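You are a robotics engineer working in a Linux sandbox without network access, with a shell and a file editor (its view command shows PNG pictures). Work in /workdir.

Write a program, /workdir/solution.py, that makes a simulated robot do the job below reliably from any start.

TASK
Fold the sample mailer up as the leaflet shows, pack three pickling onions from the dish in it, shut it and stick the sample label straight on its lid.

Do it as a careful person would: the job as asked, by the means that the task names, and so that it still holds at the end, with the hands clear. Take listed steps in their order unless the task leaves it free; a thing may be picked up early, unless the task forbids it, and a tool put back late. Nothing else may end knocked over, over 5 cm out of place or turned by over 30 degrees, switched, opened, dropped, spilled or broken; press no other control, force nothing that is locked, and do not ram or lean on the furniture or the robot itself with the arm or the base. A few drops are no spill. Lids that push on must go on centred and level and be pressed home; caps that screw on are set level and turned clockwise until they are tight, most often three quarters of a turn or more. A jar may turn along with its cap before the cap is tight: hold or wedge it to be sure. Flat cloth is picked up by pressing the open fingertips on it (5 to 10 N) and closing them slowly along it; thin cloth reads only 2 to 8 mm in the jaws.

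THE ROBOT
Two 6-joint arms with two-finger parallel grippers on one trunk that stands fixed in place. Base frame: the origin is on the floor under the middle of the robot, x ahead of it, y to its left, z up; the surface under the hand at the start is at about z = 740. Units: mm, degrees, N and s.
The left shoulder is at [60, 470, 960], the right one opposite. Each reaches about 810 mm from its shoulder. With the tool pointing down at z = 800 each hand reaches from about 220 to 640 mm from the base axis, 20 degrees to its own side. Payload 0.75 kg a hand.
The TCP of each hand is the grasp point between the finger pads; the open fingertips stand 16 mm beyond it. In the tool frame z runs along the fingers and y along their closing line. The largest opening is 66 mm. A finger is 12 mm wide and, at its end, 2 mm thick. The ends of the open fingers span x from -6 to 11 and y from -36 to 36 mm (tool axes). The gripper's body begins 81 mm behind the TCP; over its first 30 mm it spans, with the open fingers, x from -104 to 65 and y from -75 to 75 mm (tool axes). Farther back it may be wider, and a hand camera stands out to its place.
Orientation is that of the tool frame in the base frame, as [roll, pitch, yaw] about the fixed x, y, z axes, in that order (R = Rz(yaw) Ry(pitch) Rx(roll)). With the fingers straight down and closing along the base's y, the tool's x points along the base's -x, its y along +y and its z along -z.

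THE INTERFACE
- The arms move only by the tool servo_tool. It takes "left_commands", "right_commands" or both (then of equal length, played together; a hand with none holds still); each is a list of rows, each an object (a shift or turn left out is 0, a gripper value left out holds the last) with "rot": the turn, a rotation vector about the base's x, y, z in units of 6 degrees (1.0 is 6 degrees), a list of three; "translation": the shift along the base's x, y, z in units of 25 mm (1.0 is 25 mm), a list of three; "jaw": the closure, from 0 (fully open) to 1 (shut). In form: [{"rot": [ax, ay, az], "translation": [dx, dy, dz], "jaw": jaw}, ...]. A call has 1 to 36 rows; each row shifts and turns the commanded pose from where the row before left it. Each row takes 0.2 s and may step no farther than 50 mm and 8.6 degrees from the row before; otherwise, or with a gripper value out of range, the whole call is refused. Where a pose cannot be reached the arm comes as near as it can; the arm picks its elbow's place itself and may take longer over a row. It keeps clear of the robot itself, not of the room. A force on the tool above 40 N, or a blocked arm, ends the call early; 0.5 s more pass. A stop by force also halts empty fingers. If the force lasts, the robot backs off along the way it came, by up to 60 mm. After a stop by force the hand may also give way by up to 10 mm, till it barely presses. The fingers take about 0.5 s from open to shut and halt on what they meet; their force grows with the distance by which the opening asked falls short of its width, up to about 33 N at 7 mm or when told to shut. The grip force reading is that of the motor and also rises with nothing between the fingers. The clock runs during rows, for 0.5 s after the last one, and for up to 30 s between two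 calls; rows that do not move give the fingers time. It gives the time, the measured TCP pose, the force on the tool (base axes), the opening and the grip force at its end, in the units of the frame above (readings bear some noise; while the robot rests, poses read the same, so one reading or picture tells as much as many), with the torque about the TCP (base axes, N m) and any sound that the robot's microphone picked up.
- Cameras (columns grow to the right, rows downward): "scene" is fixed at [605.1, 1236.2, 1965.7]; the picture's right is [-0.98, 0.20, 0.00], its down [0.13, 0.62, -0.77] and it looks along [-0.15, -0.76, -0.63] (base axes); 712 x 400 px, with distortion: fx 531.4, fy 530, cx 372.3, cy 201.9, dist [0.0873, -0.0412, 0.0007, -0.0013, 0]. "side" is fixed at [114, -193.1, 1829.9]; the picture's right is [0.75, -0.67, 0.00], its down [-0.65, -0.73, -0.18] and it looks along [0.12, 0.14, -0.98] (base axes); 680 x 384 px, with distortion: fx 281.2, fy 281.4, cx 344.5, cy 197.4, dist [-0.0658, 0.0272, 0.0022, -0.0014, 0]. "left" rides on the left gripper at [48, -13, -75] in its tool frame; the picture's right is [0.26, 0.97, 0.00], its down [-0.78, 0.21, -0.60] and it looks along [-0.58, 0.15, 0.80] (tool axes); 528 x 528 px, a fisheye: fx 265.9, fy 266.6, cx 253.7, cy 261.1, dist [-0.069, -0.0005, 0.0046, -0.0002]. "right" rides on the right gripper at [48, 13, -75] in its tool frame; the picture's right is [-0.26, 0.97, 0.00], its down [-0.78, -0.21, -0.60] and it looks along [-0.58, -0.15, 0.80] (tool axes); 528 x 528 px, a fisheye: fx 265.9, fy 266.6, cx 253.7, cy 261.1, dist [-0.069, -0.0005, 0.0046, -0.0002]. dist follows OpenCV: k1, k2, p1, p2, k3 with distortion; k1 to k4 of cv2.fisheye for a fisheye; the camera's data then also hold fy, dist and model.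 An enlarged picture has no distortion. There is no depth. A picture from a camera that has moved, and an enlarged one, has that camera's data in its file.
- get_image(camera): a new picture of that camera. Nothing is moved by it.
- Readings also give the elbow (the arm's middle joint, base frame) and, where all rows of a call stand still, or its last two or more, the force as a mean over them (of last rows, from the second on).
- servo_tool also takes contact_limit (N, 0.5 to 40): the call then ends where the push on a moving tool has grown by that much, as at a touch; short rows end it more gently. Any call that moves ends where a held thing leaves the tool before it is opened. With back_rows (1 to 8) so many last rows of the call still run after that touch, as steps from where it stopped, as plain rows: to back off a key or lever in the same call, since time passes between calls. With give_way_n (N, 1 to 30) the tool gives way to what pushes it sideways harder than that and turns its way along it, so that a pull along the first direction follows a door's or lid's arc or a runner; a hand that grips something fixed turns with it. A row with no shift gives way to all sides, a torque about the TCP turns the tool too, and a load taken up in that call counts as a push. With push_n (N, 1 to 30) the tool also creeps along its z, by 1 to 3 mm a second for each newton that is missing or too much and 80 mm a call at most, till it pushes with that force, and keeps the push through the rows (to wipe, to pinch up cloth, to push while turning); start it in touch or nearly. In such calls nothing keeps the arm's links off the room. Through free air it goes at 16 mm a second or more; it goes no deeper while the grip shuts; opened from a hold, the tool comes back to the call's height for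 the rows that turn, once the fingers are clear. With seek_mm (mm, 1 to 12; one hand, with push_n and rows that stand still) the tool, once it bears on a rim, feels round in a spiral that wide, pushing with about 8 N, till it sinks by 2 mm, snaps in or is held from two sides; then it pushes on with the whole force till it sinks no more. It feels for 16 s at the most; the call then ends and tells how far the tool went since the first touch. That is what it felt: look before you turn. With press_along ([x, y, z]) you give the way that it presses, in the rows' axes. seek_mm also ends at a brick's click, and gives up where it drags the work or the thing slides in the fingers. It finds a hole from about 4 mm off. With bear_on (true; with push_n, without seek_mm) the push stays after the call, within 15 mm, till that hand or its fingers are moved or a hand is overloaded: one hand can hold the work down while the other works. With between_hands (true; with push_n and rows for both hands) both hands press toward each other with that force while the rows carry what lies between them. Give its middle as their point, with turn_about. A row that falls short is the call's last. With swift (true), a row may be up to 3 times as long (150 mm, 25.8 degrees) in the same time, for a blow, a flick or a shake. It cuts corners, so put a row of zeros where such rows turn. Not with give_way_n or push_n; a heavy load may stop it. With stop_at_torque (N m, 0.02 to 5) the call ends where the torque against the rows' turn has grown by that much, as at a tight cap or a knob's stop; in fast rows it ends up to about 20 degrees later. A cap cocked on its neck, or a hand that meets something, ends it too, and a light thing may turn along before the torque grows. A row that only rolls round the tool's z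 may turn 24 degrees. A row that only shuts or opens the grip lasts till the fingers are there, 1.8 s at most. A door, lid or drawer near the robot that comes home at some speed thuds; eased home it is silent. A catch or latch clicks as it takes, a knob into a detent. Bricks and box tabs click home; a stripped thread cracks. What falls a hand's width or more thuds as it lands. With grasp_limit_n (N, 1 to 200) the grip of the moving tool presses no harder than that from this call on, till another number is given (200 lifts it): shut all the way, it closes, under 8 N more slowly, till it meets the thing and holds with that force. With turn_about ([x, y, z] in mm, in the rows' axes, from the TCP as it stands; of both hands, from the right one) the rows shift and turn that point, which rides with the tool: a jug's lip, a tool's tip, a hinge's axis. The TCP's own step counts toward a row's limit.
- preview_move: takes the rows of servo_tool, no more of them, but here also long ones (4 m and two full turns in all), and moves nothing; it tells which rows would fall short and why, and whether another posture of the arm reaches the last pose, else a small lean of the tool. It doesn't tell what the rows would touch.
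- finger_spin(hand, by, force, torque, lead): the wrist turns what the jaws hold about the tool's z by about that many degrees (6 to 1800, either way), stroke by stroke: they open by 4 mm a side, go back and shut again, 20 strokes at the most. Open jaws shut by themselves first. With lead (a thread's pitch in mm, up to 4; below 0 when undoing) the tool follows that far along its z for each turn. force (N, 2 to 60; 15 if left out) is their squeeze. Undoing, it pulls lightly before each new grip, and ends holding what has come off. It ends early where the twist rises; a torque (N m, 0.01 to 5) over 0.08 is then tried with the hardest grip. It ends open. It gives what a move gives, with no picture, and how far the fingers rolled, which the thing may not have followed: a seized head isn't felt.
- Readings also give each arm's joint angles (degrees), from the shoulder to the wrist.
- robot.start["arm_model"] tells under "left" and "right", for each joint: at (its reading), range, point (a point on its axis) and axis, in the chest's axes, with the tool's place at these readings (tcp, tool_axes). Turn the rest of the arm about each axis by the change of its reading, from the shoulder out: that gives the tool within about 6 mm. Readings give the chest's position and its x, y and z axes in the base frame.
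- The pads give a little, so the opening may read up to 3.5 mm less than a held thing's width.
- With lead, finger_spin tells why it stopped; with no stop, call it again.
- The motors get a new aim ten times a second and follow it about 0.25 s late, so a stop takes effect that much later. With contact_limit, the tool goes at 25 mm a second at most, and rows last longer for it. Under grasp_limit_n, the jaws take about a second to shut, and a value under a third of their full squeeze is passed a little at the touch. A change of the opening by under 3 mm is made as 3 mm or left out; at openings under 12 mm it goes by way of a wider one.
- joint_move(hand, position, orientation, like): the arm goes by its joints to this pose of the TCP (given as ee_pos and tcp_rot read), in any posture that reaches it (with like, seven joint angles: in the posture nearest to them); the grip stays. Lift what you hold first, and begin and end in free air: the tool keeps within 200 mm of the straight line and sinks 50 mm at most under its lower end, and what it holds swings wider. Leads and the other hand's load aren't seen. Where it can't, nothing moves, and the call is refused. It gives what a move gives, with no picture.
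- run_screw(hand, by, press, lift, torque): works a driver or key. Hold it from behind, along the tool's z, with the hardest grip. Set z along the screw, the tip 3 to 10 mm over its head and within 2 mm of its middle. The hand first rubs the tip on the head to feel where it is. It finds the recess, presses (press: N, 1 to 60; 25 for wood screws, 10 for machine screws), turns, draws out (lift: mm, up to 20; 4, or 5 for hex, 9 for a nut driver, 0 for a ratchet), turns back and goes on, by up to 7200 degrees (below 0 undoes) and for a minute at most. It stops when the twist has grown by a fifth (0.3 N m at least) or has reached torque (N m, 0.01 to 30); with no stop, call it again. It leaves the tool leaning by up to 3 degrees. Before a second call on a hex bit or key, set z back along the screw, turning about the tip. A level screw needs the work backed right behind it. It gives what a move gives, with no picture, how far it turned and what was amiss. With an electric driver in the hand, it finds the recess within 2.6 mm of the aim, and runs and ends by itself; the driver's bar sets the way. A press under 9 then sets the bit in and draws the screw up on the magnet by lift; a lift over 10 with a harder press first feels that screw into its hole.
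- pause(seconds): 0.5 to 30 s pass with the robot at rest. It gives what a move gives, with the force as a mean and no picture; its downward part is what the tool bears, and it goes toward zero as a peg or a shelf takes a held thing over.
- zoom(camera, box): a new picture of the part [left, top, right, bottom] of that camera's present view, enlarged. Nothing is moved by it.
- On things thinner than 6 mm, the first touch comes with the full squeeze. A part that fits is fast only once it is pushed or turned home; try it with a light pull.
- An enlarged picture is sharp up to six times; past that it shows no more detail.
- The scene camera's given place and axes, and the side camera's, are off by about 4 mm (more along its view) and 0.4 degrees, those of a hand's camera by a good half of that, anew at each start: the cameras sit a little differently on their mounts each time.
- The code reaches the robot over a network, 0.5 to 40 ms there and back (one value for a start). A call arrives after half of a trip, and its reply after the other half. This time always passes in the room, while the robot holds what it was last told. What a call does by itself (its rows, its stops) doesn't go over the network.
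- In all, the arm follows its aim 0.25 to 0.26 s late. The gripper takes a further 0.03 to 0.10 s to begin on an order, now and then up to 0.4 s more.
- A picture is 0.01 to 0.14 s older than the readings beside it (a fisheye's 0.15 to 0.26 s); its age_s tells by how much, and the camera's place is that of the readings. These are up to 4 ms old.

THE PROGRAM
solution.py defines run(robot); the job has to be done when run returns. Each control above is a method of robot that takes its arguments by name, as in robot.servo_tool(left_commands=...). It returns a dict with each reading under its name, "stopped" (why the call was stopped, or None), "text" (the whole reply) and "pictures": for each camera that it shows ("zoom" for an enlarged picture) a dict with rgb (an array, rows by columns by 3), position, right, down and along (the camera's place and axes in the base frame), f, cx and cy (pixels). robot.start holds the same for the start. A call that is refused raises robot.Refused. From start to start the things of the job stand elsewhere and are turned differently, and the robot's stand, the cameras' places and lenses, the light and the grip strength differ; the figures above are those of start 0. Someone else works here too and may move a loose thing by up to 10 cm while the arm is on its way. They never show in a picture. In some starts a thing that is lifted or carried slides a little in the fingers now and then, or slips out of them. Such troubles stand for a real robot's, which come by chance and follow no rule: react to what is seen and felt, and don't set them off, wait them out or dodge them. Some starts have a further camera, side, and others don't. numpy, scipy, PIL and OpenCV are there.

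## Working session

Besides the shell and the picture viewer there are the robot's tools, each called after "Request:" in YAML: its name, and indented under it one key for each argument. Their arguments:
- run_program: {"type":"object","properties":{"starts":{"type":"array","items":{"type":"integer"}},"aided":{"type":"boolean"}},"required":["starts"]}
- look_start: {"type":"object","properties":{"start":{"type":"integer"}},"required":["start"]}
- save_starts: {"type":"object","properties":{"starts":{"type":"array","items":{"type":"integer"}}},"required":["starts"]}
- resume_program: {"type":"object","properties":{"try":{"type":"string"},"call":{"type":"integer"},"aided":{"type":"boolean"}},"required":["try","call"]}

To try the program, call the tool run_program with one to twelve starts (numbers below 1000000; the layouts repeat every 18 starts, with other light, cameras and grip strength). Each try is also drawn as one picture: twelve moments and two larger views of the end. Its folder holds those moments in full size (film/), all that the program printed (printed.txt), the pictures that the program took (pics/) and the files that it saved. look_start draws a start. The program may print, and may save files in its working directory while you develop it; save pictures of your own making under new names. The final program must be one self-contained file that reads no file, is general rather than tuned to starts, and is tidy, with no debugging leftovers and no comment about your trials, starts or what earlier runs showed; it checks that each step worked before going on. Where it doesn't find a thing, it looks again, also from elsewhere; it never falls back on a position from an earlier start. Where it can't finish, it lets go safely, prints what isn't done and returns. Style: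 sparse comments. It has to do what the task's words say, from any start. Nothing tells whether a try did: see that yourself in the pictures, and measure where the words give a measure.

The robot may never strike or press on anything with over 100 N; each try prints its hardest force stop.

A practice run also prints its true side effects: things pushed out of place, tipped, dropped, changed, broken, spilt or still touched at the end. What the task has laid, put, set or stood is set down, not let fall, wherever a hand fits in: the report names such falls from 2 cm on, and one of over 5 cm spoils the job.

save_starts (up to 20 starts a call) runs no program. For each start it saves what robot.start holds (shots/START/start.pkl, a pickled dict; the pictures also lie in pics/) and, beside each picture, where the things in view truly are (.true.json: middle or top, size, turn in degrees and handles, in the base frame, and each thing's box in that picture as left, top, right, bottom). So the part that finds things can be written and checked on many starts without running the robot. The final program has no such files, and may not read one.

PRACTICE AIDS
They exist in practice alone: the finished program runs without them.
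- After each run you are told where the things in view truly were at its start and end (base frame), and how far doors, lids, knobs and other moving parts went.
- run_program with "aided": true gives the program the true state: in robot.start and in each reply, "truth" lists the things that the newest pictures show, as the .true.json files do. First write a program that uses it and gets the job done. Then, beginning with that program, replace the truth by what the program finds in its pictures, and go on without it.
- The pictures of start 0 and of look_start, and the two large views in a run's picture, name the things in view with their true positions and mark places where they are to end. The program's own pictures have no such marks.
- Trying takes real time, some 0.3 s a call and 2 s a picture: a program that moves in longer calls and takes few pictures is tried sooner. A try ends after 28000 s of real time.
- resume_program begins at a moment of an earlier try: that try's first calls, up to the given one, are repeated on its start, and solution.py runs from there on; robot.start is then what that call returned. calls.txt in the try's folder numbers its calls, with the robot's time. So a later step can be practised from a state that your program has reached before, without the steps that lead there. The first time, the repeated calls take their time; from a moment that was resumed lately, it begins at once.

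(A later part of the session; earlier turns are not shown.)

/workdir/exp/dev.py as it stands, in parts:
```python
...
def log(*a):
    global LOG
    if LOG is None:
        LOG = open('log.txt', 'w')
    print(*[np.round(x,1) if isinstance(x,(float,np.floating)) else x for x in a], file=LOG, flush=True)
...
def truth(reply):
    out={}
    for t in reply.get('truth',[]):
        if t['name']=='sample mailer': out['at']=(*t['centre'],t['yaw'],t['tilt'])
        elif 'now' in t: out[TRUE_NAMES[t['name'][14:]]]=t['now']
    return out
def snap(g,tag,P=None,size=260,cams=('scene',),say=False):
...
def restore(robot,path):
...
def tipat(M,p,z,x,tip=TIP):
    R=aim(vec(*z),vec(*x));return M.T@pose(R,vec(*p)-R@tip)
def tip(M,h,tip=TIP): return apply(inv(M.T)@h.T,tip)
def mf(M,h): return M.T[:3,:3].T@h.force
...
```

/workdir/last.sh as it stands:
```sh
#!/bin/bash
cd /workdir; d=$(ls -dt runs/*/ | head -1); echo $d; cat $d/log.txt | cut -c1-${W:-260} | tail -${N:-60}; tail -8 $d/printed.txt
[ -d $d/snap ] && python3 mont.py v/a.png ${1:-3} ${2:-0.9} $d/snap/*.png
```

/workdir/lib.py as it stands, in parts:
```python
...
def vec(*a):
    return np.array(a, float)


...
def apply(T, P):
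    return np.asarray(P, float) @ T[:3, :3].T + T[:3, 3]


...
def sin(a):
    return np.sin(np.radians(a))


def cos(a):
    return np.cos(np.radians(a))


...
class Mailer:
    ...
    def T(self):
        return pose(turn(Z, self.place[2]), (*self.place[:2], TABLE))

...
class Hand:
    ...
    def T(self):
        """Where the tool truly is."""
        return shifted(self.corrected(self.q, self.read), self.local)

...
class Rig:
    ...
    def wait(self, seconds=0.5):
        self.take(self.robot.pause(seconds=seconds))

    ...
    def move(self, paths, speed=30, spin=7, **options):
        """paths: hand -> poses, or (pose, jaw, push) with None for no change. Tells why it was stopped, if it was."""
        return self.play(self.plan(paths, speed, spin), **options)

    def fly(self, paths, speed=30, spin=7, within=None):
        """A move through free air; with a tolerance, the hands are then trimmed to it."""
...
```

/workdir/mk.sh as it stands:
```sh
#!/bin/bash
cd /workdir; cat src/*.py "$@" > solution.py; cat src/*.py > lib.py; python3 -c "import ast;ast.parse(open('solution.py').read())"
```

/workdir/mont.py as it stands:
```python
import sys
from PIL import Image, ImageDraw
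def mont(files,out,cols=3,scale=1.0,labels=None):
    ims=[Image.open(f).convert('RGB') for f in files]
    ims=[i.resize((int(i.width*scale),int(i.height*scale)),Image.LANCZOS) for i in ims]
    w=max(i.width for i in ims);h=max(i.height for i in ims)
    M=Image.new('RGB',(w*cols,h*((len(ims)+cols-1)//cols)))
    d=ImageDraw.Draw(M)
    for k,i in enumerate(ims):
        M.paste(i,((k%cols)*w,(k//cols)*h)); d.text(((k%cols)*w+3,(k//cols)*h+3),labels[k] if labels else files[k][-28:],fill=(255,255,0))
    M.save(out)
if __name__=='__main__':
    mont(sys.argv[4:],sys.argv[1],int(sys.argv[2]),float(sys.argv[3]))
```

Request:
resume_program:
  try: "018_start7"
  call: 21
  aided: true

```text
start 7: the program ran to its end; ended at 109 s after 72 calls; force stops 1, the hardest at 40 N; side effects: ship box is still touched; picture: runs/019_start7/film.png
truly, at the start (base frame, mm): sample mailer middle [338.0, -23.0, 741.0], turned -60.0 degrees; pickling onion middle [272.0, 278.0, 764.0], turned -90.0 degrees; sample mailer inside top [341.0, -21.0, 743.0], turned -60.0 degrees; pickling onion middle [348.0, 272.0, 765.0], turned -90.0 degrees; pickling onion middle [424.0, 277.0, 763.0], turned -90.0 degrees; sample label middle [338.0, -425.0, 815.0], turned -69.0 degrees; sample mailer front wall middle [261.0, -67.0, 741.0], turned to 0.0 degrees (shut 90.0, open 0.0); sample mailer right outer wall middle [403.0, -136.0, 741.0], turned to -0.0 degrees (shut 90.0, open 0.0); sample mailer right front ear middle [322.0, -170.0, 741.0], turned to -0.0 degrees (shut 90.0, open 0.0); dish middle [348.0, 277.0, 749.0], turned -90.0 degrees; sample mailer right wall top middle [421.0, -167.0, 741.0], turned to 0.0 degrees (shut 90.0, open 0.0); sample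 mailer left back ear middle [353.0, 125.0, 741.0], turned to 0.0 degrees (shut 90.0, open 0.0); sample mailer left lid wing middle [435.0, 162.0, 741.0], turned to 0.0 degrees (shut 90.0, open 0.0); sample mailer back wall middle [415.0, 22.0, 741.0], turned to -0.0 degrees (shut 90.0, open 0.0); sample mailer right back ear middle [473.0, -83.0, 741.0], turned to 0.0 degrees (shut 90.0, open 0.0); sample mailer right inner wall middle [439.0, -198.0, 741.0], turned to 0.0 degrees (shut 90.0, open 0.0)
truly, at the end (base frame, mm): sample mailer middle [308.0, 40.0, 741.0], turned -62.0 degrees; pickling onion middle [267.0, 314.0, 764.0], turned -92.0 degrees; sample mailer inside top [311.0, 42.0, 743.0], turned -62.0 degrees; pickling onion middle [346.0, 290.0, 761.0], turned -98.0 degrees; pickling onion middle [418.0, 307.0, 763.0], turned -93.0 degrees; sample label middle [338.0, -425.0, 815.0], turned -69.0 degrees; sample mailer right inner wall middle [402.0, -139.0, 742.0], turned to 0.4 degrees (shut 90.0, open 0.0); sample mailer front wall middle [229.0, -2.0, 742.0], turned to 0.2 degrees (shut 90.0, open 0.0); sample mailer right wall top middle [385.0, -108.0, 742.0], turned to 0.3 degrees (shut 90.0, open 0.0); sample mailer back wall middle [386.0, 81.0, 742.0], turned to 0.0 degrees (shut 90.0, open 0.0); sample mailer right outer wall middle [369.0, -76.0, 741.0], turned to -0.0 degrees (shut 90.0, open 0.0); sample mailer left outer wall middle [246.0, 156.0, 742.0], turned to 0.5 degrees (shut 90.0, open 0.0); sample mailer left front ear middle [174.0, 105.0, 742.0], turned to 0.0 degrees (shut 90.0, open 0.0); sample mailer right front ear middle [286.0, -107.0, 742.0], turned to 0.0 degrees (shut 90.0, open 0.0); sample mailer left back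 ear middle [329.0, 187.0, 742.0], turned to 0.0 degrees (shut 90.0, open 0.0); sample mailer right back ear middle [441.0, -25.0, 742.0], turned to 0.0 degrees (shut 90.0, open 0.0)
truly, parts that move: sample mailer front wall turns from 90 (shut) to 0 (open) degrees: 0 at the start, 0 to 0.2 on the way, 0.2 at the end; sample mailer right outer wall turns from 90 (shut) to 0 (open) degrees: -0 at the start, -0 to 7.8 on the way, -0 at the end; sample mailer right front ear turns from 90 (shut) to 0 (open) degrees: -0 at the start, -0 to -0 on the way, 0 at the end; sample mailer right wall top turns from 90 (shut) to 0 (open) degrees: 0 at the start, -0.1 to 6 on the way, 0.3 at the end; sample mailer left back ear turns from 90 (shut) to 0 (open) degrees: 0 at the start, 0 to 0 on the way, 0 at the end; sample mailer left lid wing turns from 90 (shut) to 0 (open) degrees: 0 at the start, 0 to 0 on the way, 0 at the end; sample mailer back wall turns from 90 (shut) to 0 (open) degrees: -0 at the start, -0 to -0 on the way, 0 at the end; sample mailer right back ear turns from 90 (shut) to 0 (open) degrees: 0 at the start, 0 to 0 on the way, 0 at the end
```

```bash
cd /workdir; W=130 ./last.sh 4 0.6
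```

```text
runs/019_start7/
--- 8 4 7
down [239.9   1.6   2.7] [ 0.   5.9 12.2] [-0.0, -0.0, -0.0]
STOP stopped in row 4 (left hand): the force on the tool passed its limit at 40 N (the readings are from after the stop); the comm
push [229.3   0.9   2.7] [-0.5 -1.5  0.4] [0.1, 0.0, -0.0]
7 [208.4   3.2  14.2] [-0.1  7.8 -6.1] [0.4, 0.0, -0.0]
11 [207.5   2.4  17.7] [-0.5  4.7 -5.4] [0.4, 0.0, -0.0]
15 [207.3   1.9  21. ] [-0.9  2.  -4.7] [0.4, 0.0, -0.0]
20 [206.8   2.3  27.6] [-0.9  3.6 -6.9] [0.4, 0.0, -0.0]
26 [205.6   3.   33.9] [ 0.7  2.5 -5.6] [0.4, 0.0, -0.0]
32 [205.    3.3  38.5] [-0.1 -0.3 -6.2] [0.4, 0.0, -0.0]
off [262.2   5.4  40.1] [0.2 0.3 1.2] [0.4, 0.0, -0.0]
flat [222.9   6.   47.5] [-0.6 -1.  -6.3] [0.4, 0.0, -0.0]
--- 8 4 3
down [242.    0.6   2.7] [0.4 1.6 9. ] [0.4, 0.0, -0.0]
push [221.4   1.3   2.8] [-0.9  5.6 -5.4] [0.1, 0.1, -0.0]
7 [222.    1.2   7.4] [ 0.6 -0.3 -6. ] [0.1, 0.1, -0.0]
11 [221.7   1.1  10.4] [-0.1  0.9 -7. ] [0.1, 0.1, -0.0]
15 [221.6   1.6  15.5] [ 0.   2.1 -5.7] [0.1, 0.1, -0.0]
20 [220.2   1.6  19.3] [-0.2  1.9 -6.4] [0.1, 0.1, -0.0]
26 [217.7   1.6  26.4] [ 0.2  0.7 -6. ] [0.1, 0.1, -0.0]
32 [215.9   1.1  31.5] [-0.7  1.1 -6.1] [0.1, 0.1, -0.0]
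off [258.4   1.3  32.2] [ 0.4 -1.6  0. ] [0.1, 0.1, -0.0]
flat [219.7   0.8  39.8] [ 0.  -0.4 -6.2] [0.1, 0.1, -0.0]
--- 20 4 7
down [251.9  -2.    3. ] [1.5 3.8 9. ] [0.1, 0.1, -0.0]
push [216.3   0.1   2.9] [ 2.7 -0.2 -5.6] [0.3, -0.1, -0.1]
7 [215.9   0.4   8.2] [ 2.3  1.4 -5.8] [1.9, 0.5, 0.3]
11 [215.7   0.4  10.4] [ 1.6  0.4 -6.3] [2.5, 1.0, 0.8]
15 [214.8   0.9  14.9] [ 2.9  3.5 -7.2] [3.5, 1.9, 1.6]
20 [213.6   1.   21.2] [ 2.2  0.  -6. ] [5.0, 3.2, 2.8]
26 [211.7   2.   28.6] [ 2.6  6.9 -5.5] [6.5, 4.8, 4.4]
32 [209.4   1.1  34.2] [ 3.   1.6 -7.3] [7.8, 6.0, 5.5]
off [257.7   1.2  30.3] [-0.  -8.5  1.7] [-0.0, 0.2, 0.2]
flat [219.    2.7  40.3] [ 0.1  3.4 -5.3] [-0.0, 0.2, 0.2]
--- 20 4 12
down [257.    3.2   3. ] [0.6 2.1 9.4] [-0.0, 0.2, 0.2]
push [204.3  -3.5   3.5] [ 2.3  0.4 -5.2] [0.2, 0.4, 0.3]
7 [196.8  -5.9   6. ] [ 1.4  1.4 -6.3] [1.1, 0.4, 0.3]
11 [196.4  -5.2   9.6] [ 1.9  1.6 -5.4] [2.2, 0.8, 0.6]
15 [195.8  -4.6  14.7] [ 1.6  4.9 -7.2] [3.5, 1.8, 1.6]
20 [195.1  -5.4  19.4] [ 1.7  0.3 -6.5] [4.7, 2.7, 2.3]
26 [194.1  -5.5  24.3] [ 2.9 -0.5 -6.8] [6.0, 3.6, 3.1]
32 [192.3  -5.5  30.9] [ 2.3  0.7 -6. ] [7.4, 5.1, 4.7]
off [260.3   1.   31.8] [-0.2 -5.6  1.4] [-0.0, 0.3, 0.4]
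flat [222.4  -0.2  37.7] [-0.2  0.  -5.5] [-0.0, 0.3, 0.4]
```

View /workdir/v/a.png

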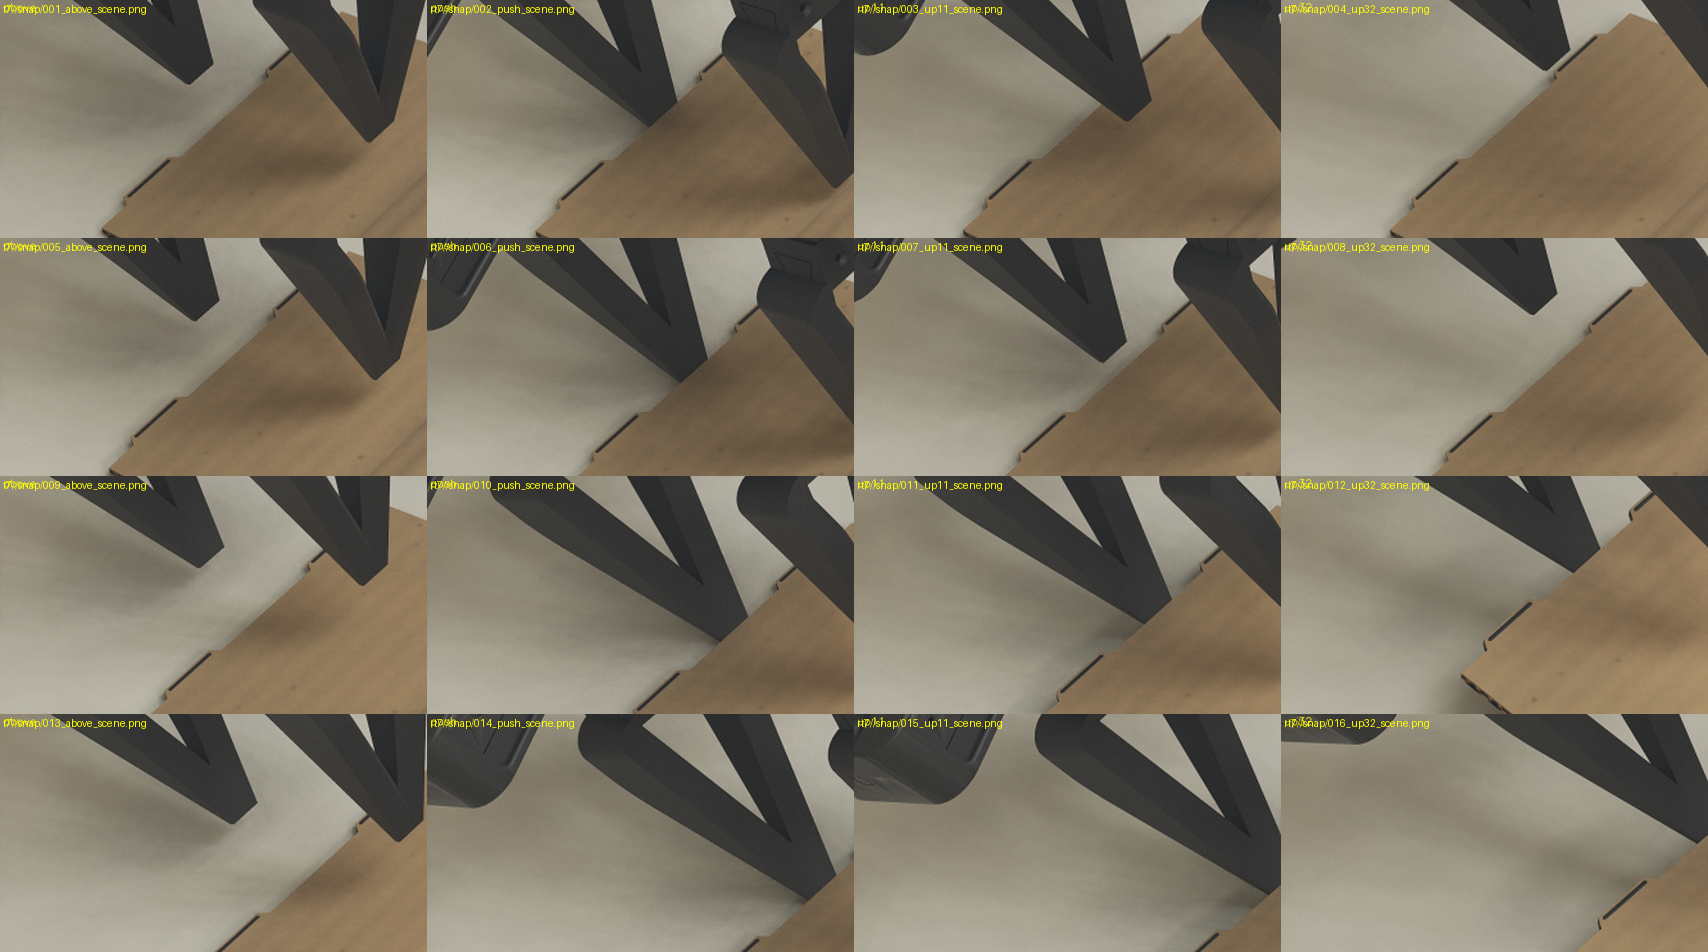

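```bash
cd /workdir
cat > exp/e7.py <<'E'

def run(robot):
    g,M=restore(robot,'/workdir/runs/018_start7/s0.pkl')
    L,R=g.hands
    F=lambda *f:M.T[:3,:3]@vec(*f)
    LOW=vec(2,-33.5,16)
    hold=lambda w:tipat(M,(-60,0,w),(0.6,0,-1),(0,-1,0))
    tool=lambda u,w,t=20:tipat(M,(u,0,w),(-sin(t),0,-cos(t)),(0,-1,0),LOW)
    def rep(t):
        a=truth(g.reply);log(t,tip(M,R,LOW),mf(M,R),mf(M,L),[a.get(k) for k in('outerR','topR','innerR')],a.get('at'))
    g.fly({L:[(hold(15),1)],R:[(tool(239,15),0)]},within=1.5);rep('trim');log(L.q)
    g.move({L:[hold(4),(hold(4),None,F(0,0,-4))],R:[tool(239,3),(tool(239,3),None,F(0,0,-2))]},speed=5)
    at=apply(M.T,(130,0,50))
    rep('down')
    g.move({R:[(tool(233,3),None,F(-3.5,0,-1))]*2},speed=3);rep('push')
    g.move({R:[(tool(233,12),None,F(-3,0,0))]},speed=1.5);rep('push')
    g.move({R:[tool(230,24),tool(222,40),tool(205,60)]},speed=3);rep('push');snap(g,'up',at,260)
    g.move({R:[(tool(180,40,45),None,F(0,0,0))]},speed=4);rep('up');snap(g,'up',at,260)
    arc=lambda a,r=55:tool(98.3+r*cos(a),1.5+r*sin(a),max(-10,min(45,80-a)))
    for a in (60,90,120):
        g.move({R:[arc(b) for b in range(20,a+1,10)]},speed=6);rep(a);snap(g,f'to{a}',at,260)
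        g.move({R:[arc(b) for b in range(a,9,-10)]},speed=6);rep(a);snap(g,f'from{a}',at,260)
E
./mk.sh exp/dev.py exp/e7.py
```

```text
(no output)
```

Request:
resume_program:
  try: "018_start7"
  call: 21
  aided: true

```text
start 7: the program ran to its end; ended at 66 s after 22 calls; force stops 0; side effects: ship box is still touched; picture: runs/020_start7/film.png
truly, at the start (base frame, mm): sample mailer middle [338.0, -23.0, 741.0], turned -60.0 degrees; pickling onion middle [272.0, 278.0, 764.0], turned -90.0 degrees; sample mailer inside top [341.0, -21.0, 743.0], turned -60.0 degrees; pickling onion middle [348.0, 272.0, 765.0], turned -90.0 degrees; pickling onion middle [424.0, 277.0, 763.0], turned -90.0 degrees; sample label middle [338.0, -425.0, 815.0], turned -69.0 degrees; sample mailer front wall middle [261.0, -67.0, 741.0], turned to 0.0 degrees (shut 90.0, open 0.0); sample mailer right outer wall middle [403.0, -136.0, 741.0], turned to -0.0 degrees (shut 90.0, open 0.0); sample mailer right front ear middle [322.0, -170.0, 741.0], turned to -0.0 degrees (shut 90.0, open 0.0); dish middle [348.0, 277.0, 749.0], turned -90.0 degrees; sample mailer right wall top middle [421.0, -167.0, 741.0], turned to 0.0 degrees (shut 90.0, open 0.0); sample mailer left back ear middle [353.0, 125.0, 741.0], turned to 0.0 degrees (shut 90.0, open 0.0); sample mailer left lid wing middle [435.0, 162.0, 741.0], turned to 0.0 degrees (shut 90.0, open 0.0); sample mailer back wall middle [415.0, 22.0, 741.0], turned to -0.0 degrees (shut 90.0, open 0.0); sample mailer right back ear middle [473.0, -83.0, 741.0], turned to 0.0 degrees (shut 90.0, open 0.0); sample mailer right inner wall middle [439.0, -198.0, 741.0], turned to 0.0 degrees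 (shut 90.0, open 0.0)
truly, at the end (base frame, mm): sample mailer middle [338.0, -23.0, 741.0], turned -60.0 degrees; pickling onion middle [272.0, 278.0, 764.0], turned -90.0 degrees; sample mailer inside top [341.0, -21.0, 743.0], turned -60.0 degrees; pickling onion middle [348.0, 272.0, 765.0], turned -90.0 degrees; pickling onion middle [424.0, 277.0, 763.0], turned -90.0 degrees; sample label middle [338.0, -425.0, 815.0], turned -69.0 degrees; sample mailer right outer wall middle [403.0, -136.0, 741.0], turned to -0.0 degrees (shut 90.0, open 0.0); sample mailer right wall top middle [421.0, -167.0, 742.0], turned to 0.3 degrees (shut 90.0, open 0.0); sample mailer left outer wall middle [272.0, 90.0, 742.0], turned to 0.0 degrees (shut 90.0, open 0.0); sample mailer right inner wall middle [439.0, -198.0, 742.0], turned to 0.5 degrees (shut 90.0, open 0.0); sample mailer right front ear middle [322.0, -171.0, 742.0], turned to -0.0 degrees (shut 90.0, open 0.0); sample mailer left wall top middle [254.0, 122.0, 742.0], turned to -0.0 degrees (shut 90.0, open 0.0); sample mailer right back ear middle [474.0, -83.0, 742.0], turned to 0.0 degrees (shut 90.0, open 0.0); sample mailer left back ear middle [353.0, 125.0, 742.0], turned to 0.0 degrees (shut 90.0, open 0.0); sample mailer left front ear middle [202.0, 37.0, 742.0], turned to 0.0 degrees (shut 90.0, open 0.0); sample mailer back wall middle [415.0, 22.0, 741.0], turned to 0.0 degrees (shut 90.0, open 0.0)
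truly, parts that move: sample mailer front wall turns from 90 (shut) to 0 (open) degrees: 0 at the start, 0 to 0.2 on the way, 0.2 at the end; sample mailer right outer wall turns from 90 (shut) to 0 (open) degrees: -0 at the start, -0 to 2.6 on the way, -0 at the end; sample mailer right front ear turns from 90 (shut) to 0 (open) degrees: -0 at the start, -0 to -0 on the way, -0 at the end; sample mailer right wall top turns from 90 (shut) to 0 (open) degrees: 0 at the start, 0 to 1.4 on the way, 0.3 at the end; sample mailer left back ear turns from 90 (shut) to 0 (open) degrees: 0 at the start, 0 to 0 on the way, 0 at the end; sample mailer left lid wing turns from 90 (shut) to 0 (open) degrees: 0 at the start, 0 to 0 on the way, 0 at the end; sample mailer back wall turns from 90 (shut) to 0 (open) degrees: -0 at the start, -0 to -0 on the way, 0 at the end; sample mailer right back ear turns from 90 (shut) to 0 (open) degrees: 0 at the start, 0 to 0 on the way, 0 at the end
```

```bash
cd /workdir; W=160 ./last.sh 4 0.65
```

```text
runs/020_start7/
trim [239.    0.4  15.3] [-0.9 -9.3  1.8] [-5.9 -0.6  4.2] [-0.0, 0.0, 0.0] (338.0, -23.0, 741.0, -60.0, 0)
[ 60.5  33.3 108.6  -1.6   9.2  89.5]
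down [240.2   2.4   3.3] [0.5 3.1 3.6] [-2.9 -0.9  9.3] [0.0, -0.0, -0.0] (338.0, -23.0, 741.0, -60.0, 0)
push [231.    1.7   3.2] [ 3.7  7.1 -2.2] [-5.  -0.7  9.7] [-0.0, -0.0, 0.0] (338.0, -23.0, 741.0, -60.0, 0)
push [230.3   1.5  12.3] [ 2.1  8.  -5.8] [-3.7  0.4  9.8] [2.6, 1.4, 1.2] (338.0, -23.0, 741.0, -60.0, 0)
push [194.2  -1.8  58.6] [ 1.1  0.7 -7.1] [-3.3 -0.7 10.5] [-0.0, 0.3, 0.5] (338.0, -23.0, 741.0, -60.0, 0)
up [179.7  -0.8  38.7] [-0.6 -4.5  2.8] [-3.3 -1.  10.5] [-0.0, 0.3, 0.5] (338.0, -23.0, 741.0, -60.0, 0)
60 [125.7  -0.8  47.6] [-0.3  1.5 -4.7] [-2.4  0.6  9.9] [-0.0, 0.3, None] (338.0, -23.0, 741.0, -60.0, 0)
60 [151.6   0.1  12.2] [-0.1 -6.   4.1] [-3.3 -0.4 10.7] [-0.0, 0.3, 0.5] (338.0, -23.0, 741.0, -60.0, 0)
90 [97.6 -1.2 55.7] [  5.2 -10.7   1.9] [-4.2 -1.1 10.3] [-0.0, 0.3, None] (338.0, -23.0, 741.0, -60.0, 0)
90 [151.9  -1.    9.9] [ 0.3 -9.1  3.5] [-1.9 -0.7 10.8] [-0.0, 0.3, 0.5] (338.0, -23.0, 741.0, -60.0, 0)
120 [77.5  2.  51.1] [ 11.7 -15.5   5.6] [-2.8 -0.1  8.2] [-0.0, None, None] (338.0, -23.0, 741.0, -60.0, 0)
120 [151.1  -1.3  11.2] [-0.4 -8.4  3.6] [-2.2  1.2 10.1] [-0.0, 0.3, 0.5] (338.0, -23.0, 741.0, -60.0, 0)
```

View /workdir/v/a.png

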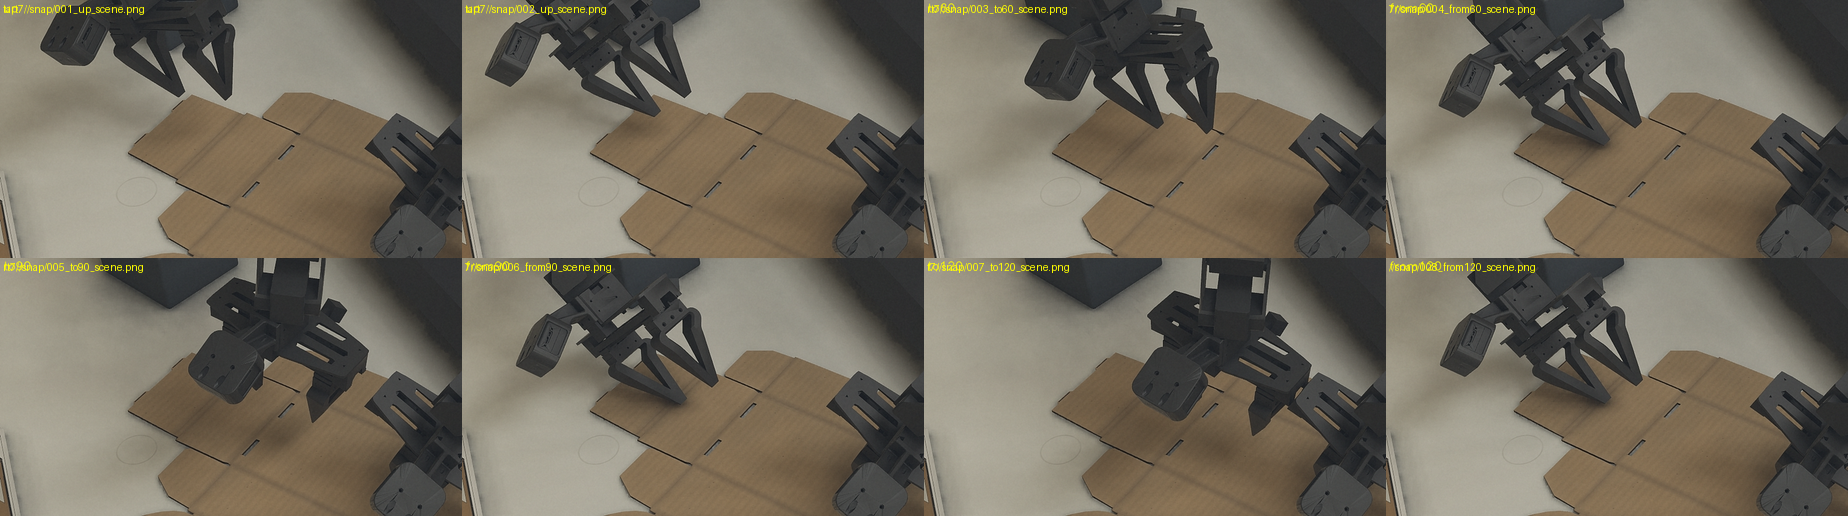

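```bash
cd /workdir; cat > exp/e9.py <<'E'

def run(robot):
    g,M=restore(robot,'/workdir/runs/018_start7/s0.pkl')
    L,R=g.hands
    F=lambda *f:M.T[:3,:3]@vec(*f)
    LOW=vec(2,-33.5,16)
    hold=lambda w:tipat(M,(-60,0,w),(0.6,0,-1),(0,-1,0))
    at=apply(M.T,(225,0,20))
    def rep(t):
        a=truth(g.reply);A=[a.get(k) for k in('outerR','topR','innerR')];e=None
        if None not in A:
            c=np.cumsum(A);l=vec(64.9,6.9,64.2);e=vec(98.3+l@cos(c),1.5+l@sin(c))
        log(t,tip(M,R,LOW),mf(M,R),A,e)
    g.fly({L:[(hold(15),1)]},within=1.5)
    g.move({L:[hold(4),(hold(4),None,F(0,0,-4))]},speed=5)
    T0=(338,-23,0,-60)
    for t,down,f in ((20,2,3),(10,2,3),(35,2,3)):
        log('---',t,down,f)
        tool=lambda u,w:tipat(M,(u,0,w),(-sin(t),0,-cos(t)),(0,-1,0),LOW)
        g.fly({R:[(tool(239,15),0)]},within=1.5)
        snap(g,'above',at,80)
        g.move({R:[tool(239,3),(tool(239,3),None,F(0,0,-down))]},speed=5)
        rep('down')
        g.move({R:[(tool(233,3),None,F(-3.5,0,-1))]*2},speed=3);rep('push')
        for u,w in ((233,8),(233,12),(232,18),(230,24),(226,32),(222,40),(214,50),(205,60)):
            g.move({R:[(tool(u,w),None,F(-f,0,0))]},speed=3);rep(w)
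            if w in (24,40,60):snap(g,f'up{w}',at,80)
        g.move({R:[(tool(205,60),None,F(0,0,0)),tool(260,50)]},speed=5);rep('off')
        g.move({R:[tool(260,70),tool(222,70),tool(222,3),tool(222,40)]},speed=10);rep('flat')
E
./mk.sh exp/dev.py exp/e9.py
```

```text
(no output)
```

Request:
resume_program:
  try: "018_start7"
  call: 21
  aided: true

```text
start 7: the program ran to its end; ended at 95 s after 60 calls; force stops 0; side effects: ship box is still touched; picture: runs/021_start7/film.png
truly, at the start (base frame, mm): sample mailer middle [338.0, -23.0, 741.0], turned -60.0 degrees; pickling onion middle [272.0, 278.0, 764.0], turned -90.0 degrees; sample mailer inside top [341.0, -21.0, 743.0], turned -60.0 degrees; pickling onion middle [348.0, 272.0, 765.0], turned -90.0 degrees; pickling onion middle [424.0, 277.0, 763.0], turned -90.0 degrees; sample label middle [338.0, -425.0, 815.0], turned -69.0 degrees; sample mailer front wall middle [261.0, -67.0, 741.0], turned to 0.0 degrees (shut 90.0, open 0.0); sample mailer right outer wall middle [403.0, -136.0, 741.0], turned to -0.0 degrees (shut 90.0, open 0.0); sample mailer right front ear middle [322.0, -170.0, 741.0], turned to -0.0 degrees (shut 90.0, open 0.0); dish middle [348.0, 277.0, 749.0], turned -90.0 degrees; sample mailer right wall top middle [421.0, -167.0, 741.0], turned to 0.0 degrees (shut 90.0, open 0.0); sample mailer left back ear middle [353.0, 125.0, 741.0], turned to 0.0 degrees (shut 90.0, open 0.0); sample mailer left lid wing middle [435.0, 162.0, 741.0], turned to 0.0 degrees (shut 90.0, open 0.0); sample mailer back wall middle [415.0, 22.0, 741.0], turned to -0.0 degrees (shut 90.0, open 0.0); sample mailer right back ear middle [473.0, -83.0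, 741.0], turned to 0.0 degrees (shut 90.0, open 0.0); sample mailer right inner wall middle [439.0, -198.0, 741.0], turned to 0.0 degrees (shut 90.0, open 0.0)
truly, at the end (base frame, mm): sample mailer middle [337.0, -23.0, 741.0], turned -60.0 degrees; pickling onion middle [272.0, 278.0, 764.0], turned -90.0 degrees; sample mailer inside top [341.0, -21.0, 743.0], turned -60.0 degrees; pickling onion middle [348.0, 272.0, 765.0], turned -90.0 degrees; pickling onion middle [424.0, 277.0, 763.0], turned -90.0 degrees; sample label middle [338.0, -425.0, 815.0], turned -69.0 degrees; sample mailer left outer wall middle [272.0, 91.0, 742.0], turned to 0.0 degrees (shut 90.0, open 0.0); sample mailer right inner wall middle [438.0, -198.0, 746.0], turned to -1.5 degrees (shut 90.0, open 0.0); sample mailer right wall top middle [420.0, -167.0, 742.0], turned to 7.3 degrees (shut 90.0, open 0.0); sample mailer left wall top middle [254.0, 122.0, 742.0], turned to -0.0 degrees (shut 90.0, open 0.0); sample mailer left back ear middle [354.0, 125.0, 742.0], turned to 0.0 degrees (shut 90.0, open 0.0); sample mailer right outer wall middle [403.0, -136.0, 741.0], turned to -0.0 degrees (shut 90.0, open 0.0); sample mailer left front ear middle [202.0, 38.0, 742.0], turned to 0.0 degrees (shut 90.0, open 0.0); sample mailer back wall middle [415.0, 22.0, 741.0], turned to 0.0 degrees (shut 90.0, open 0.0); sample mailer front wall middle [260.0, -67.0, 742.0], turned to 0.1 degrees (shut 90.0, open 0.0); sample mailer left inner wall middle [237.0, 152.0, 742.0], turned to -0.0 degrees (shut 90.0, open 0.0)
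truly, parts that move: sample mailer front wall turns from 90 (shut) to 0 (open) degrees: 0 at the start, 0 to 0.1 on the way, 0.1 at the end; sample mailer right outer wall turns from 90 (shut) to 0 (open) degrees: -0 at the start, -0 to 14.9 on the way, -0 at the end; sample mailer right front ear turns from 90 (shut) to 0 (open) degrees: -0 at the start, -0 to -0 on the way, -0 at the end; sample mailer right wall top turns from 90 (shut) to 0 (open) degrees: 0 at the start, 0 to 29.5 on the way, 7.3 at the end; sample mailer left back ear turns from 90 (shut) to 0 (open) degrees: 0 at the start, 0 to 0 on the way, 0 at the end; sample mailer left lid wing turns from 90 (shut) to 0 (open) degrees: 0 at the start, 0 to 0 on the way, 0 at the end; sample mailer back wall turns from 90 (shut) to 0 (open) degrees: -0 at the start, -0 to -0 on the way, 0 at the end; sample mailer right back ear turns from 90 (shut) to 0 (open) degrees: 0 at the start, 0 to 0 on the way, -0 at the end
```

```bash
cd /workdir; W=130 ./last.sh 4 0.6
```

```text
runs/021_start7/
--- 20 2 3
down [239.3   2.8   3.2] [0.5 1.  6.3] [-0.0, -0.0, -0.0] [234.3   1.5]
push [230.7   2.5   3.2] [4.2 4.3 2.6] [-0.0, -0.0, -0.0] [234.3   1.5]
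8 [230.5   2.    7.3] [ 2.5  9.3 -7.7] [1.6, 0.4, 0.2] [234.2   6. ]
12 [230.2   1.6  11.6] [ 3.1  5.4 -6.1] [2.6, 1.2, 1.0] [234.   10.3]
18 [229.9   0.1  16.1] [ 1.4  1.3 -5.7] [3.6, 2.0, 1.7] [233.6  14.4]
24 [218.9   0.4  23.3] [ 0.6  6.3 -5.7] [0.0, 0.9, 1.0] [234.3   3.7]
32 [217.    1.4  33. ] [ 0.5  7.  -5.4] [0.0, 0.9, 1.0] [234.3   3.7]
40 [211.9  -1.   39.5] [ 0.1  4.2 -5. ] [0.0, 0.9, 1.0] [234.3   3.7]
50 [204.3   0.1  49.4] [-0.5  0.5 -5.6] [0.0, 0.9, 1.0] [234.3   3.7]
60 [195.9  -1.   60. ] [ 0.6  0.  -6.5] [0.0, 0.9, 1.0] [234.3   3.7]
off [260.5  -0.1  50.6] [ -0.9 -10.2   1.3] [0.0, 0.9, 1.0] [234.3   3.7]
flat [221.8  -1.   39.5] [-0.2 -0.2 -6.5] [0.0, 0.9, 1.0] [234.3   3.7]
--- 10 2 3
down [238.3   1.7   2.6] [ 0.8 -1.2  4.7] [0.0, 0.8, 1.0] [234.3   3.6]
push [230.4   1.5   2.6] [ 4.5 -7.8  1. ] [0.0, 0.9, 1.0] [234.3   3.7]
8 [230.1   0.5   8.3] [ 1.8  1.1 -5.6] [2.4, 1.0, 1.0] [234.    9.6]
12 [230.    0.3  12.3] [ 2.1 -0.4 -6.1] [3.4, 1.9, 1.6] [233.7  13.7]
18 [229.1   2.4  18.8] [ 1.   9.1 -5.9] [5.1, 3.2, 2.8] [232.8  20.6]
24 [228.    2.4  25.2] [ 3.3  5.9 -5.9] [6.4, 4.6, 4.1] [231.6  26.8]
32 [225.8   1.2  33.2] [ 3.3  2.1 -6.2] [7.8, 6.7, 6.2] [229.3  34.7]
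40 [223.1   1.3  40.8] [ 3.3  1.3 -5.4] [8.9, 9.3, 8.7] [226.2  42.7]
50 [217.5   1.3  50.9] [ 5.   0.9 -4.5] [9.6, 13.6, 12.9] [220.5  52.9]
60 [205.6   1.3  62.4] [ 4.  -0.  -4.2] [7.5, 29.4, 14.6] [208.1  64.4]
off [259.2  -0.   49.3] [-0.4 -2.7  2.2] [0.0, 9.2, -0.4] [233.5  12.4]
flat [220.   -0.1  37.6] [ 0.1  0.8 -6.3] [-0.0, 7.3, -1.6] [233.9   8.8]
--- 35 2 3
down [239.6   0.6   3.8] [-0.4 -3.   6.2] [-0.0, 7.3, -1.6] [233.9   8.8]
push [220.8   0.1   3.8] [ 2.4  9.7 -3.4] [0.1, 9.8, 0.2] [233.2  14.1]
8 [219.9  -1.4   8.1] [ 0.6  7.2 -6.6] [1.5, 10.4, 0.4] [232.7  18.3]
12 [220.1  -1.5  11.3] [ 0.2  5.6 -6.4] [2.3, 10.8, 0.6] [232.2  20.9]
18 [220.2  -0.7  17.4] [ 1.7  8.8 -6.9] [3.6, 11.8, 1.3] [231.2  25.9]
24 [219.2  -0.5  24.4] [ 2.3 10.1 -7. ] [5.6, 13.1, 2.0] [229.5  32.7]
32 [216.5  -0.3  32.6] [ 2.5  9.8 -6.2] [7.6, 15.0, 3.3] [226.8  40.8]
40 [213.5  -0.4  40.4] [ 1.3 10.2 -5.9] [9.7, 17.1, 4.6] [223.2  49. ]
50 [207.9  -0.2  49.3] [ 2.1 10.  -6.3] [11.8, 20.4, 6.7] [217.6  58.8]
60 [199.4  -0.3  60.8] [ 2.4 11.  -5.7] [14.9, 24.4, 9.2] [208.9  70.6]
off [259.7  -1.6  49.1] [ -3.1 -10.6   2.3] [-0.0, 9.4, -0.2] [233.4  12.9]
flat [220.8  -2.6  40. ] [ 0.8  2.  -6. ] [-0.0, 7.3, -1.5] [233.9   8.9]
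```

```bash
cd /workdir
cat > exp/e7.py <<'E'

def run(robot):
    g,M=restore(robot,'/workdir/runs/018_start7/s0.pkl')
    L,R=g.hands
    F=lambda *f:M.T[:3,:3]@vec(*f)
    LOW=vec(2,-33.5,16)
    hold=lambda w:tipat(M,(-75,0,w),(0.7,0,-1),(0,-1,0))
    tool=lambda u,w,t=10:tipat(M,(u,0,w),(-sin(t),0,-cos(t)),(0,-1,0),LOW)
    def rep(t):
        a=truth(g.reply);log(t,tip(M,R,LOW),mf(M,R),mf(M,L),[a.get(k) for k in('outerR','topR','innerR')],a.get('at'))
    g.fly({L:[(hold(15),1)],R:[(tool(239,15),0)]},within=1.5);rep('trim');log(L.q)
    g.move({L:[hold(4),(hold(4),None,F(0,0,-4))],R:[tool(239,3),(tool(239,3),None,F(0,0,-2))]},speed=5)
    at=apply(M.T,(130,0,50))
    rep('down')
    g.move({R:[(tool(233,3),None,F(-3.5,0,-1))]*2},speed=3);rep('push')
    g.move({R:[(tool(233,12),None,F(-3.5,0,0))]},speed=2);rep('push')
    g.move({R:[tool(230,24),tool(222,40),tool(205,60),tool(195,66)]},speed=3);rep('push');snap(g,'up',at,260)
    g.move({R:[(tool(195,66),None,F(0,0,0)),tool(250,40,45),tool(245,8,45),tool(200,8,45),tool(180,20,45)]},speed=6);rep('up');snap(g,'up',at,260)
    arc=lambda a,r=55:tool(98.3+r*cos(a),1.5+r*sin(a),max(-10,min(45,80-a)))
    for a in (60,90,120):
        g.move({R:[arc(b) for b in range(20,a+1,10)]},speed=6);rep(a);snap(g,f'to{a}',at,260)
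        g.move({R:[arc(b) for b in range(a,9,-10)]},speed=6);rep(a);snap(g,f'from{a}',at,260)
    g.wait(20);rep('later')
E
./mk.sh exp/dev.py exp/e7.py
```

```text
(no output)
```

Request:
resume_program:
  try: "018_start7"
  call: 21
  aided: true

```text
start 7: the program ran to its end; ended at 95 s after 26 calls; force stops 0; side effects: ship box is still touched; ship box right inner is still touched; picture: runs/022_start7/film.png
truly, at the start (base frame, mm): sample mailer middle [338.0, -23.0, 741.0], turned -60.0 degrees; pickling onion middle [272.0, 278.0, 764.0], turned -90.0 degrees; sample mailer inside top [341.0, -21.0, 743.0], turned -60.0 degrees; pickling onion middle [348.0, 272.0, 765.0], turned -90.0 degrees; pickling onion middle [424.0, 277.0, 763.0], turned -90.0 degrees; sample label middle [338.0, -425.0, 815.0], turned -69.0 degrees; sample mailer front wall middle [261.0, -67.0, 741.0], turned to 0.0 degrees (shut 90.0, open 0.0); sample mailer right outer wall middle [403.0, -136.0, 741.0], turned to -0.0 degrees (shut 90.0, open 0.0); sample mailer right front ear middle [322.0, -170.0, 741.0], turned to -0.0 degrees (shut 90.0, open 0.0); dish middle [348.0, 277.0, 749.0], turned -90.0 degrees; sample mailer right wall top middle [421.0, -167.0, 741.0], turned to 0.0 degrees (shut 90.0, open 0.0); sample mailer left back ear middle [353.0, 125.0, 741.0], turned to 0.0 degrees (shut 90.0, open 0.0); sample mailer left lid wing middle [435.0, 162.0, 741.0], turned to 0.0 degrees (shut 90.0, open 0.0); sample mailer back wall middle [415.0, 22.0, 741.0], turned to -0.0 degrees (shut 90.0, open 0.0); sample mailer right back ear middle [473.0, -83.0, 741.0], turned to 0.0 degrees (shut 90.0, open 0.0); sample mailer right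 inner wall middle [439.0, -198.0, 741.0], turned to 0.0 degrees (shut 90.0, open 0.0)
truly, at the end (base frame, mm): sample mailer middle [337.0, -22.0, 741.0], turned -60.0 degrees; pickling onion middle [272.0, 278.0, 764.0], turned -90.0 degrees; sample mailer inside top [341.0, -20.0, 743.0], turned -60.0 degrees; pickling onion middle [348.0, 272.0, 765.0], turned -90.0 degrees; pickling onion middle [424.0, 277.0, 763.0], turned -90.0 degrees; sample label middle [338.0, -425.0, 815.0], turned -69.0 degrees; sample mailer right wall top middle [408.0, -144.0, 795.0], turned to 19.7 degrees (shut 90.0, open 0.0); sample mailer right outer wall middle [397.0, -125.0, 767.0], turned to 50.1 degrees (shut 90.0, open 0.0); sample mailer right inner wall middle [414.0, -154.0, 828.0], turned to 0.8 degrees (shut 90.0, open 0.0); sample mailer left outer wall middle [271.0, 91.0, 742.0], turned to 0.2 degrees (shut 90.0, open 0.0); sample mailer left wall top middle [253.0, 122.0, 742.0], turned to -0.0 degrees (shut 90.0, open 0.0); sample mailer left front ear middle [201.0, 38.0, 742.0], turned to 0.2 degrees (shut 90.0, open 0.0); sample mailer left back ear middle [353.0, 126.0, 742.0], turned to 0.2 degrees (shut 90.0, open 0.0); sample mailer right back ear middle [473.0, -82.0, 742.0], turned to -0.0 degrees (shut 90.0, open 0.0); sample mailer right front ear middle [321.0, -170.0, 742.0], turned to -0.0 degrees (shut 90.0, open 0.0); sample mailer left inner wall middle [236.0, 153.0, 742.0], turned to -0.0 degrees (shut 90.0, open 0.0)
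truly, parts that move: sample mailer front wall turns from 90 (shut) to 0 (open) degrees: 0 at the start, 0 to 0 on the way, 0 at the end; sample mailer right outer wall turns from 90 (shut) to 0 (open) degrees: -0 at the start, -0 to 114.4 on the way, 50.1 at the end; sample mailer right front ear turns from 90 (shut) to 0 (open) degrees: -0 at the start, -0 to -0 on the way, -0 at the end; sample mailer right wall top turns from 90 (shut) to 0 (open) degrees: 0 at the start, 0 to 48.6 on the way, 19.7 at the end; sample mailer left back ear turns from 90 (shut) to 0 (open) degrees: 0 at the start, 0 to 0.2 on the way, 0.2 at the end; sample mailer left lid wing turns from 90 (shut) to 0 (open) degrees: 0 at the start, 0 to 0 on the way, 0 at the end; sample mailer back wall turns from 90 (shut) to 0 (open) degrees: -0 at the start, -0 to -0 on the way, 0 at the end; sample mailer right back ear turns from 90 (shut) to 0 (open) degrees: 0 at the start, 0 to 0 on the way, -0 at the end
```

```bash
cd /workdir; W=160 ./last.sh 4 0.65
```

```text
runs/022_start7/
trim [239.9   0.2  15. ] [ 0.5 -5.9  1.5] [-3.3  0.3  2.6] [-0.0, 0.0, 0.0] (338.0, -23.0, 741.0, -60.0, 0)
[ 60.3  31.7 115.3 -55.3  -0.3 142.4]
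down [239.8   1.8   2.7] [ 0.9 -3.9  4.6] [-0.2 -1.4  3.1] [-0.0, -0.0, -0.0] (338.0, -23.0, 741.0, -60.0, 0)
push [230.3   1.8   2.8] [2.6 2.4 0.4] [-0.9 -0.6  5.8] [0.0, -0.0, -0.0] (337.0, -22.0, 741.0, -60.0, 0)
push [229.9   0.2  11.1] [ 2.7  4.7 -6. ] [-2.4 -0.4  5.6] [2.6, 1.1, 0.9] (337.0, -22.0, 741.0, -60.0, 0)
push [190.8   0.7  67.6] [ 3.3 -0.5 -3.5] [-1.9 -0.3  6.3] [1.9, 48.6, 14.7] (337.0, -22.0, 741.0, -60.0, 0)
up [181.9   0.6  20. ] [ 2.3 11.7 -6.2] [-2.3 -1.1  6.1] [5.5, 27.1, 3.3] (337.0, -22.0, 741.0, -60.0, 0)
60 [134.4   2.5  48.9] [ 2.8  1.2 -4.7] [-2.2 -0.1  6.6] [52.4, 20.7, 0.9] (337.0, -22.0, 741.0, -60.0, 0)
60 [152.7   0.3  12.7] [-0.8 -7.5  4.2] [-1.5 -1.1  6.2] [23.2, 20.3, 0.9] (337.0, -22.0, 741.0, -60.0, 0)
90 [103.3   2.6  58.2] [  6.7 -10.2   2.3] [-1.3 -1.1  6. ] [86.3, 20.2, 0.8] (337.0, -22.0, 741.0, -60.0, 0)
90 [152.9  -0.1  11.3] [-0.5 -8.8  3.7] [-0.4 -0.6  6. ] [40.8, 20.0, 0.8] (337.0, -22.0, 741.0, -60.0, 0)
120 [76.   3.4 50.1] [  7.8 -11.9   2.3] [-1.2 -0.8  5.3] [114.4, 19.9, 0.8] (337.0, -22.0, 741.0, -60.0, 0)
120 [152.1  -0.6  11.9] [-0.3 -8.2  3.4] [-1.8 -0.5  6.2] [51.0, 19.7, 0.8] (337.0, -22.0, 741.0, -60.0, 0)
later [153.1   1.7  11.2] [-0.7 -3.   2.9] [-2.2 -0.4  5.4] [50.1, 19.7, 0.8] (337.0, -22.0, 741.0, -60.0, 0)
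```

View /workdir/v/a.png

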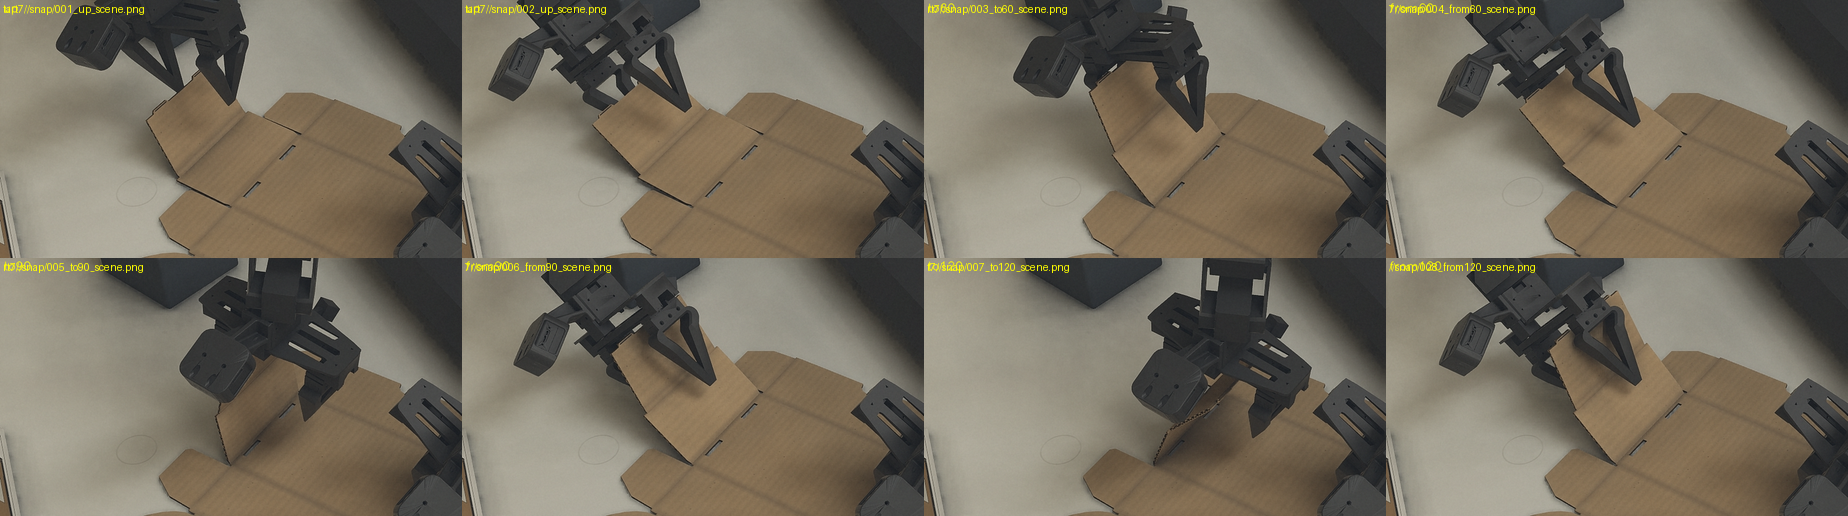

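```bash
cd /workdir
python3 - <<'E'
s=open('exp/e7.py').read()
i=s.index("    for a in (60,90,120)")
s=s[:i]+'''    g.move({R:[arc(b) for b in range(20,91,10)]},speed=6);rep(90)
    g.move({R:[arc(b) for b in range(90,9,-10)]+[tool(260,20,45),(tool(260,25,45),1)]},speed=10);rep('free')
    push=lambda a,r=52:tipat(M,(98.3+r*cos(a)+3*sin(a),0,1.5+r*sin(a)-3*cos(a)),(-sin(np.clip(140-a,10,45)),0,-cos(np.clip(140-a,10,45))),(0,-1,0))
    g.move({R:[push(25)]},speed=10)
    for a in (115,140,160,175):
        g.move({R:[push(b) for b in range(25,a+1,15)]+[push(a)]},speed=8);rep(a);snap(g,f'to{a}',at,260)
        g.move({R:[push(b) for b in range(a,24,-15)]+[push(25),tipat(M,(230,0,25),(-1,0,-1),(0,-1,0))]},speed=8);rep(a);snap(g,f'from{a}',at,260)
    g.wait(20);rep('later')
'''
open('exp/e7.py','w').write(s)
E
./mk.sh exp/dev.py exp/e7.py
```

```text
(no output)
```

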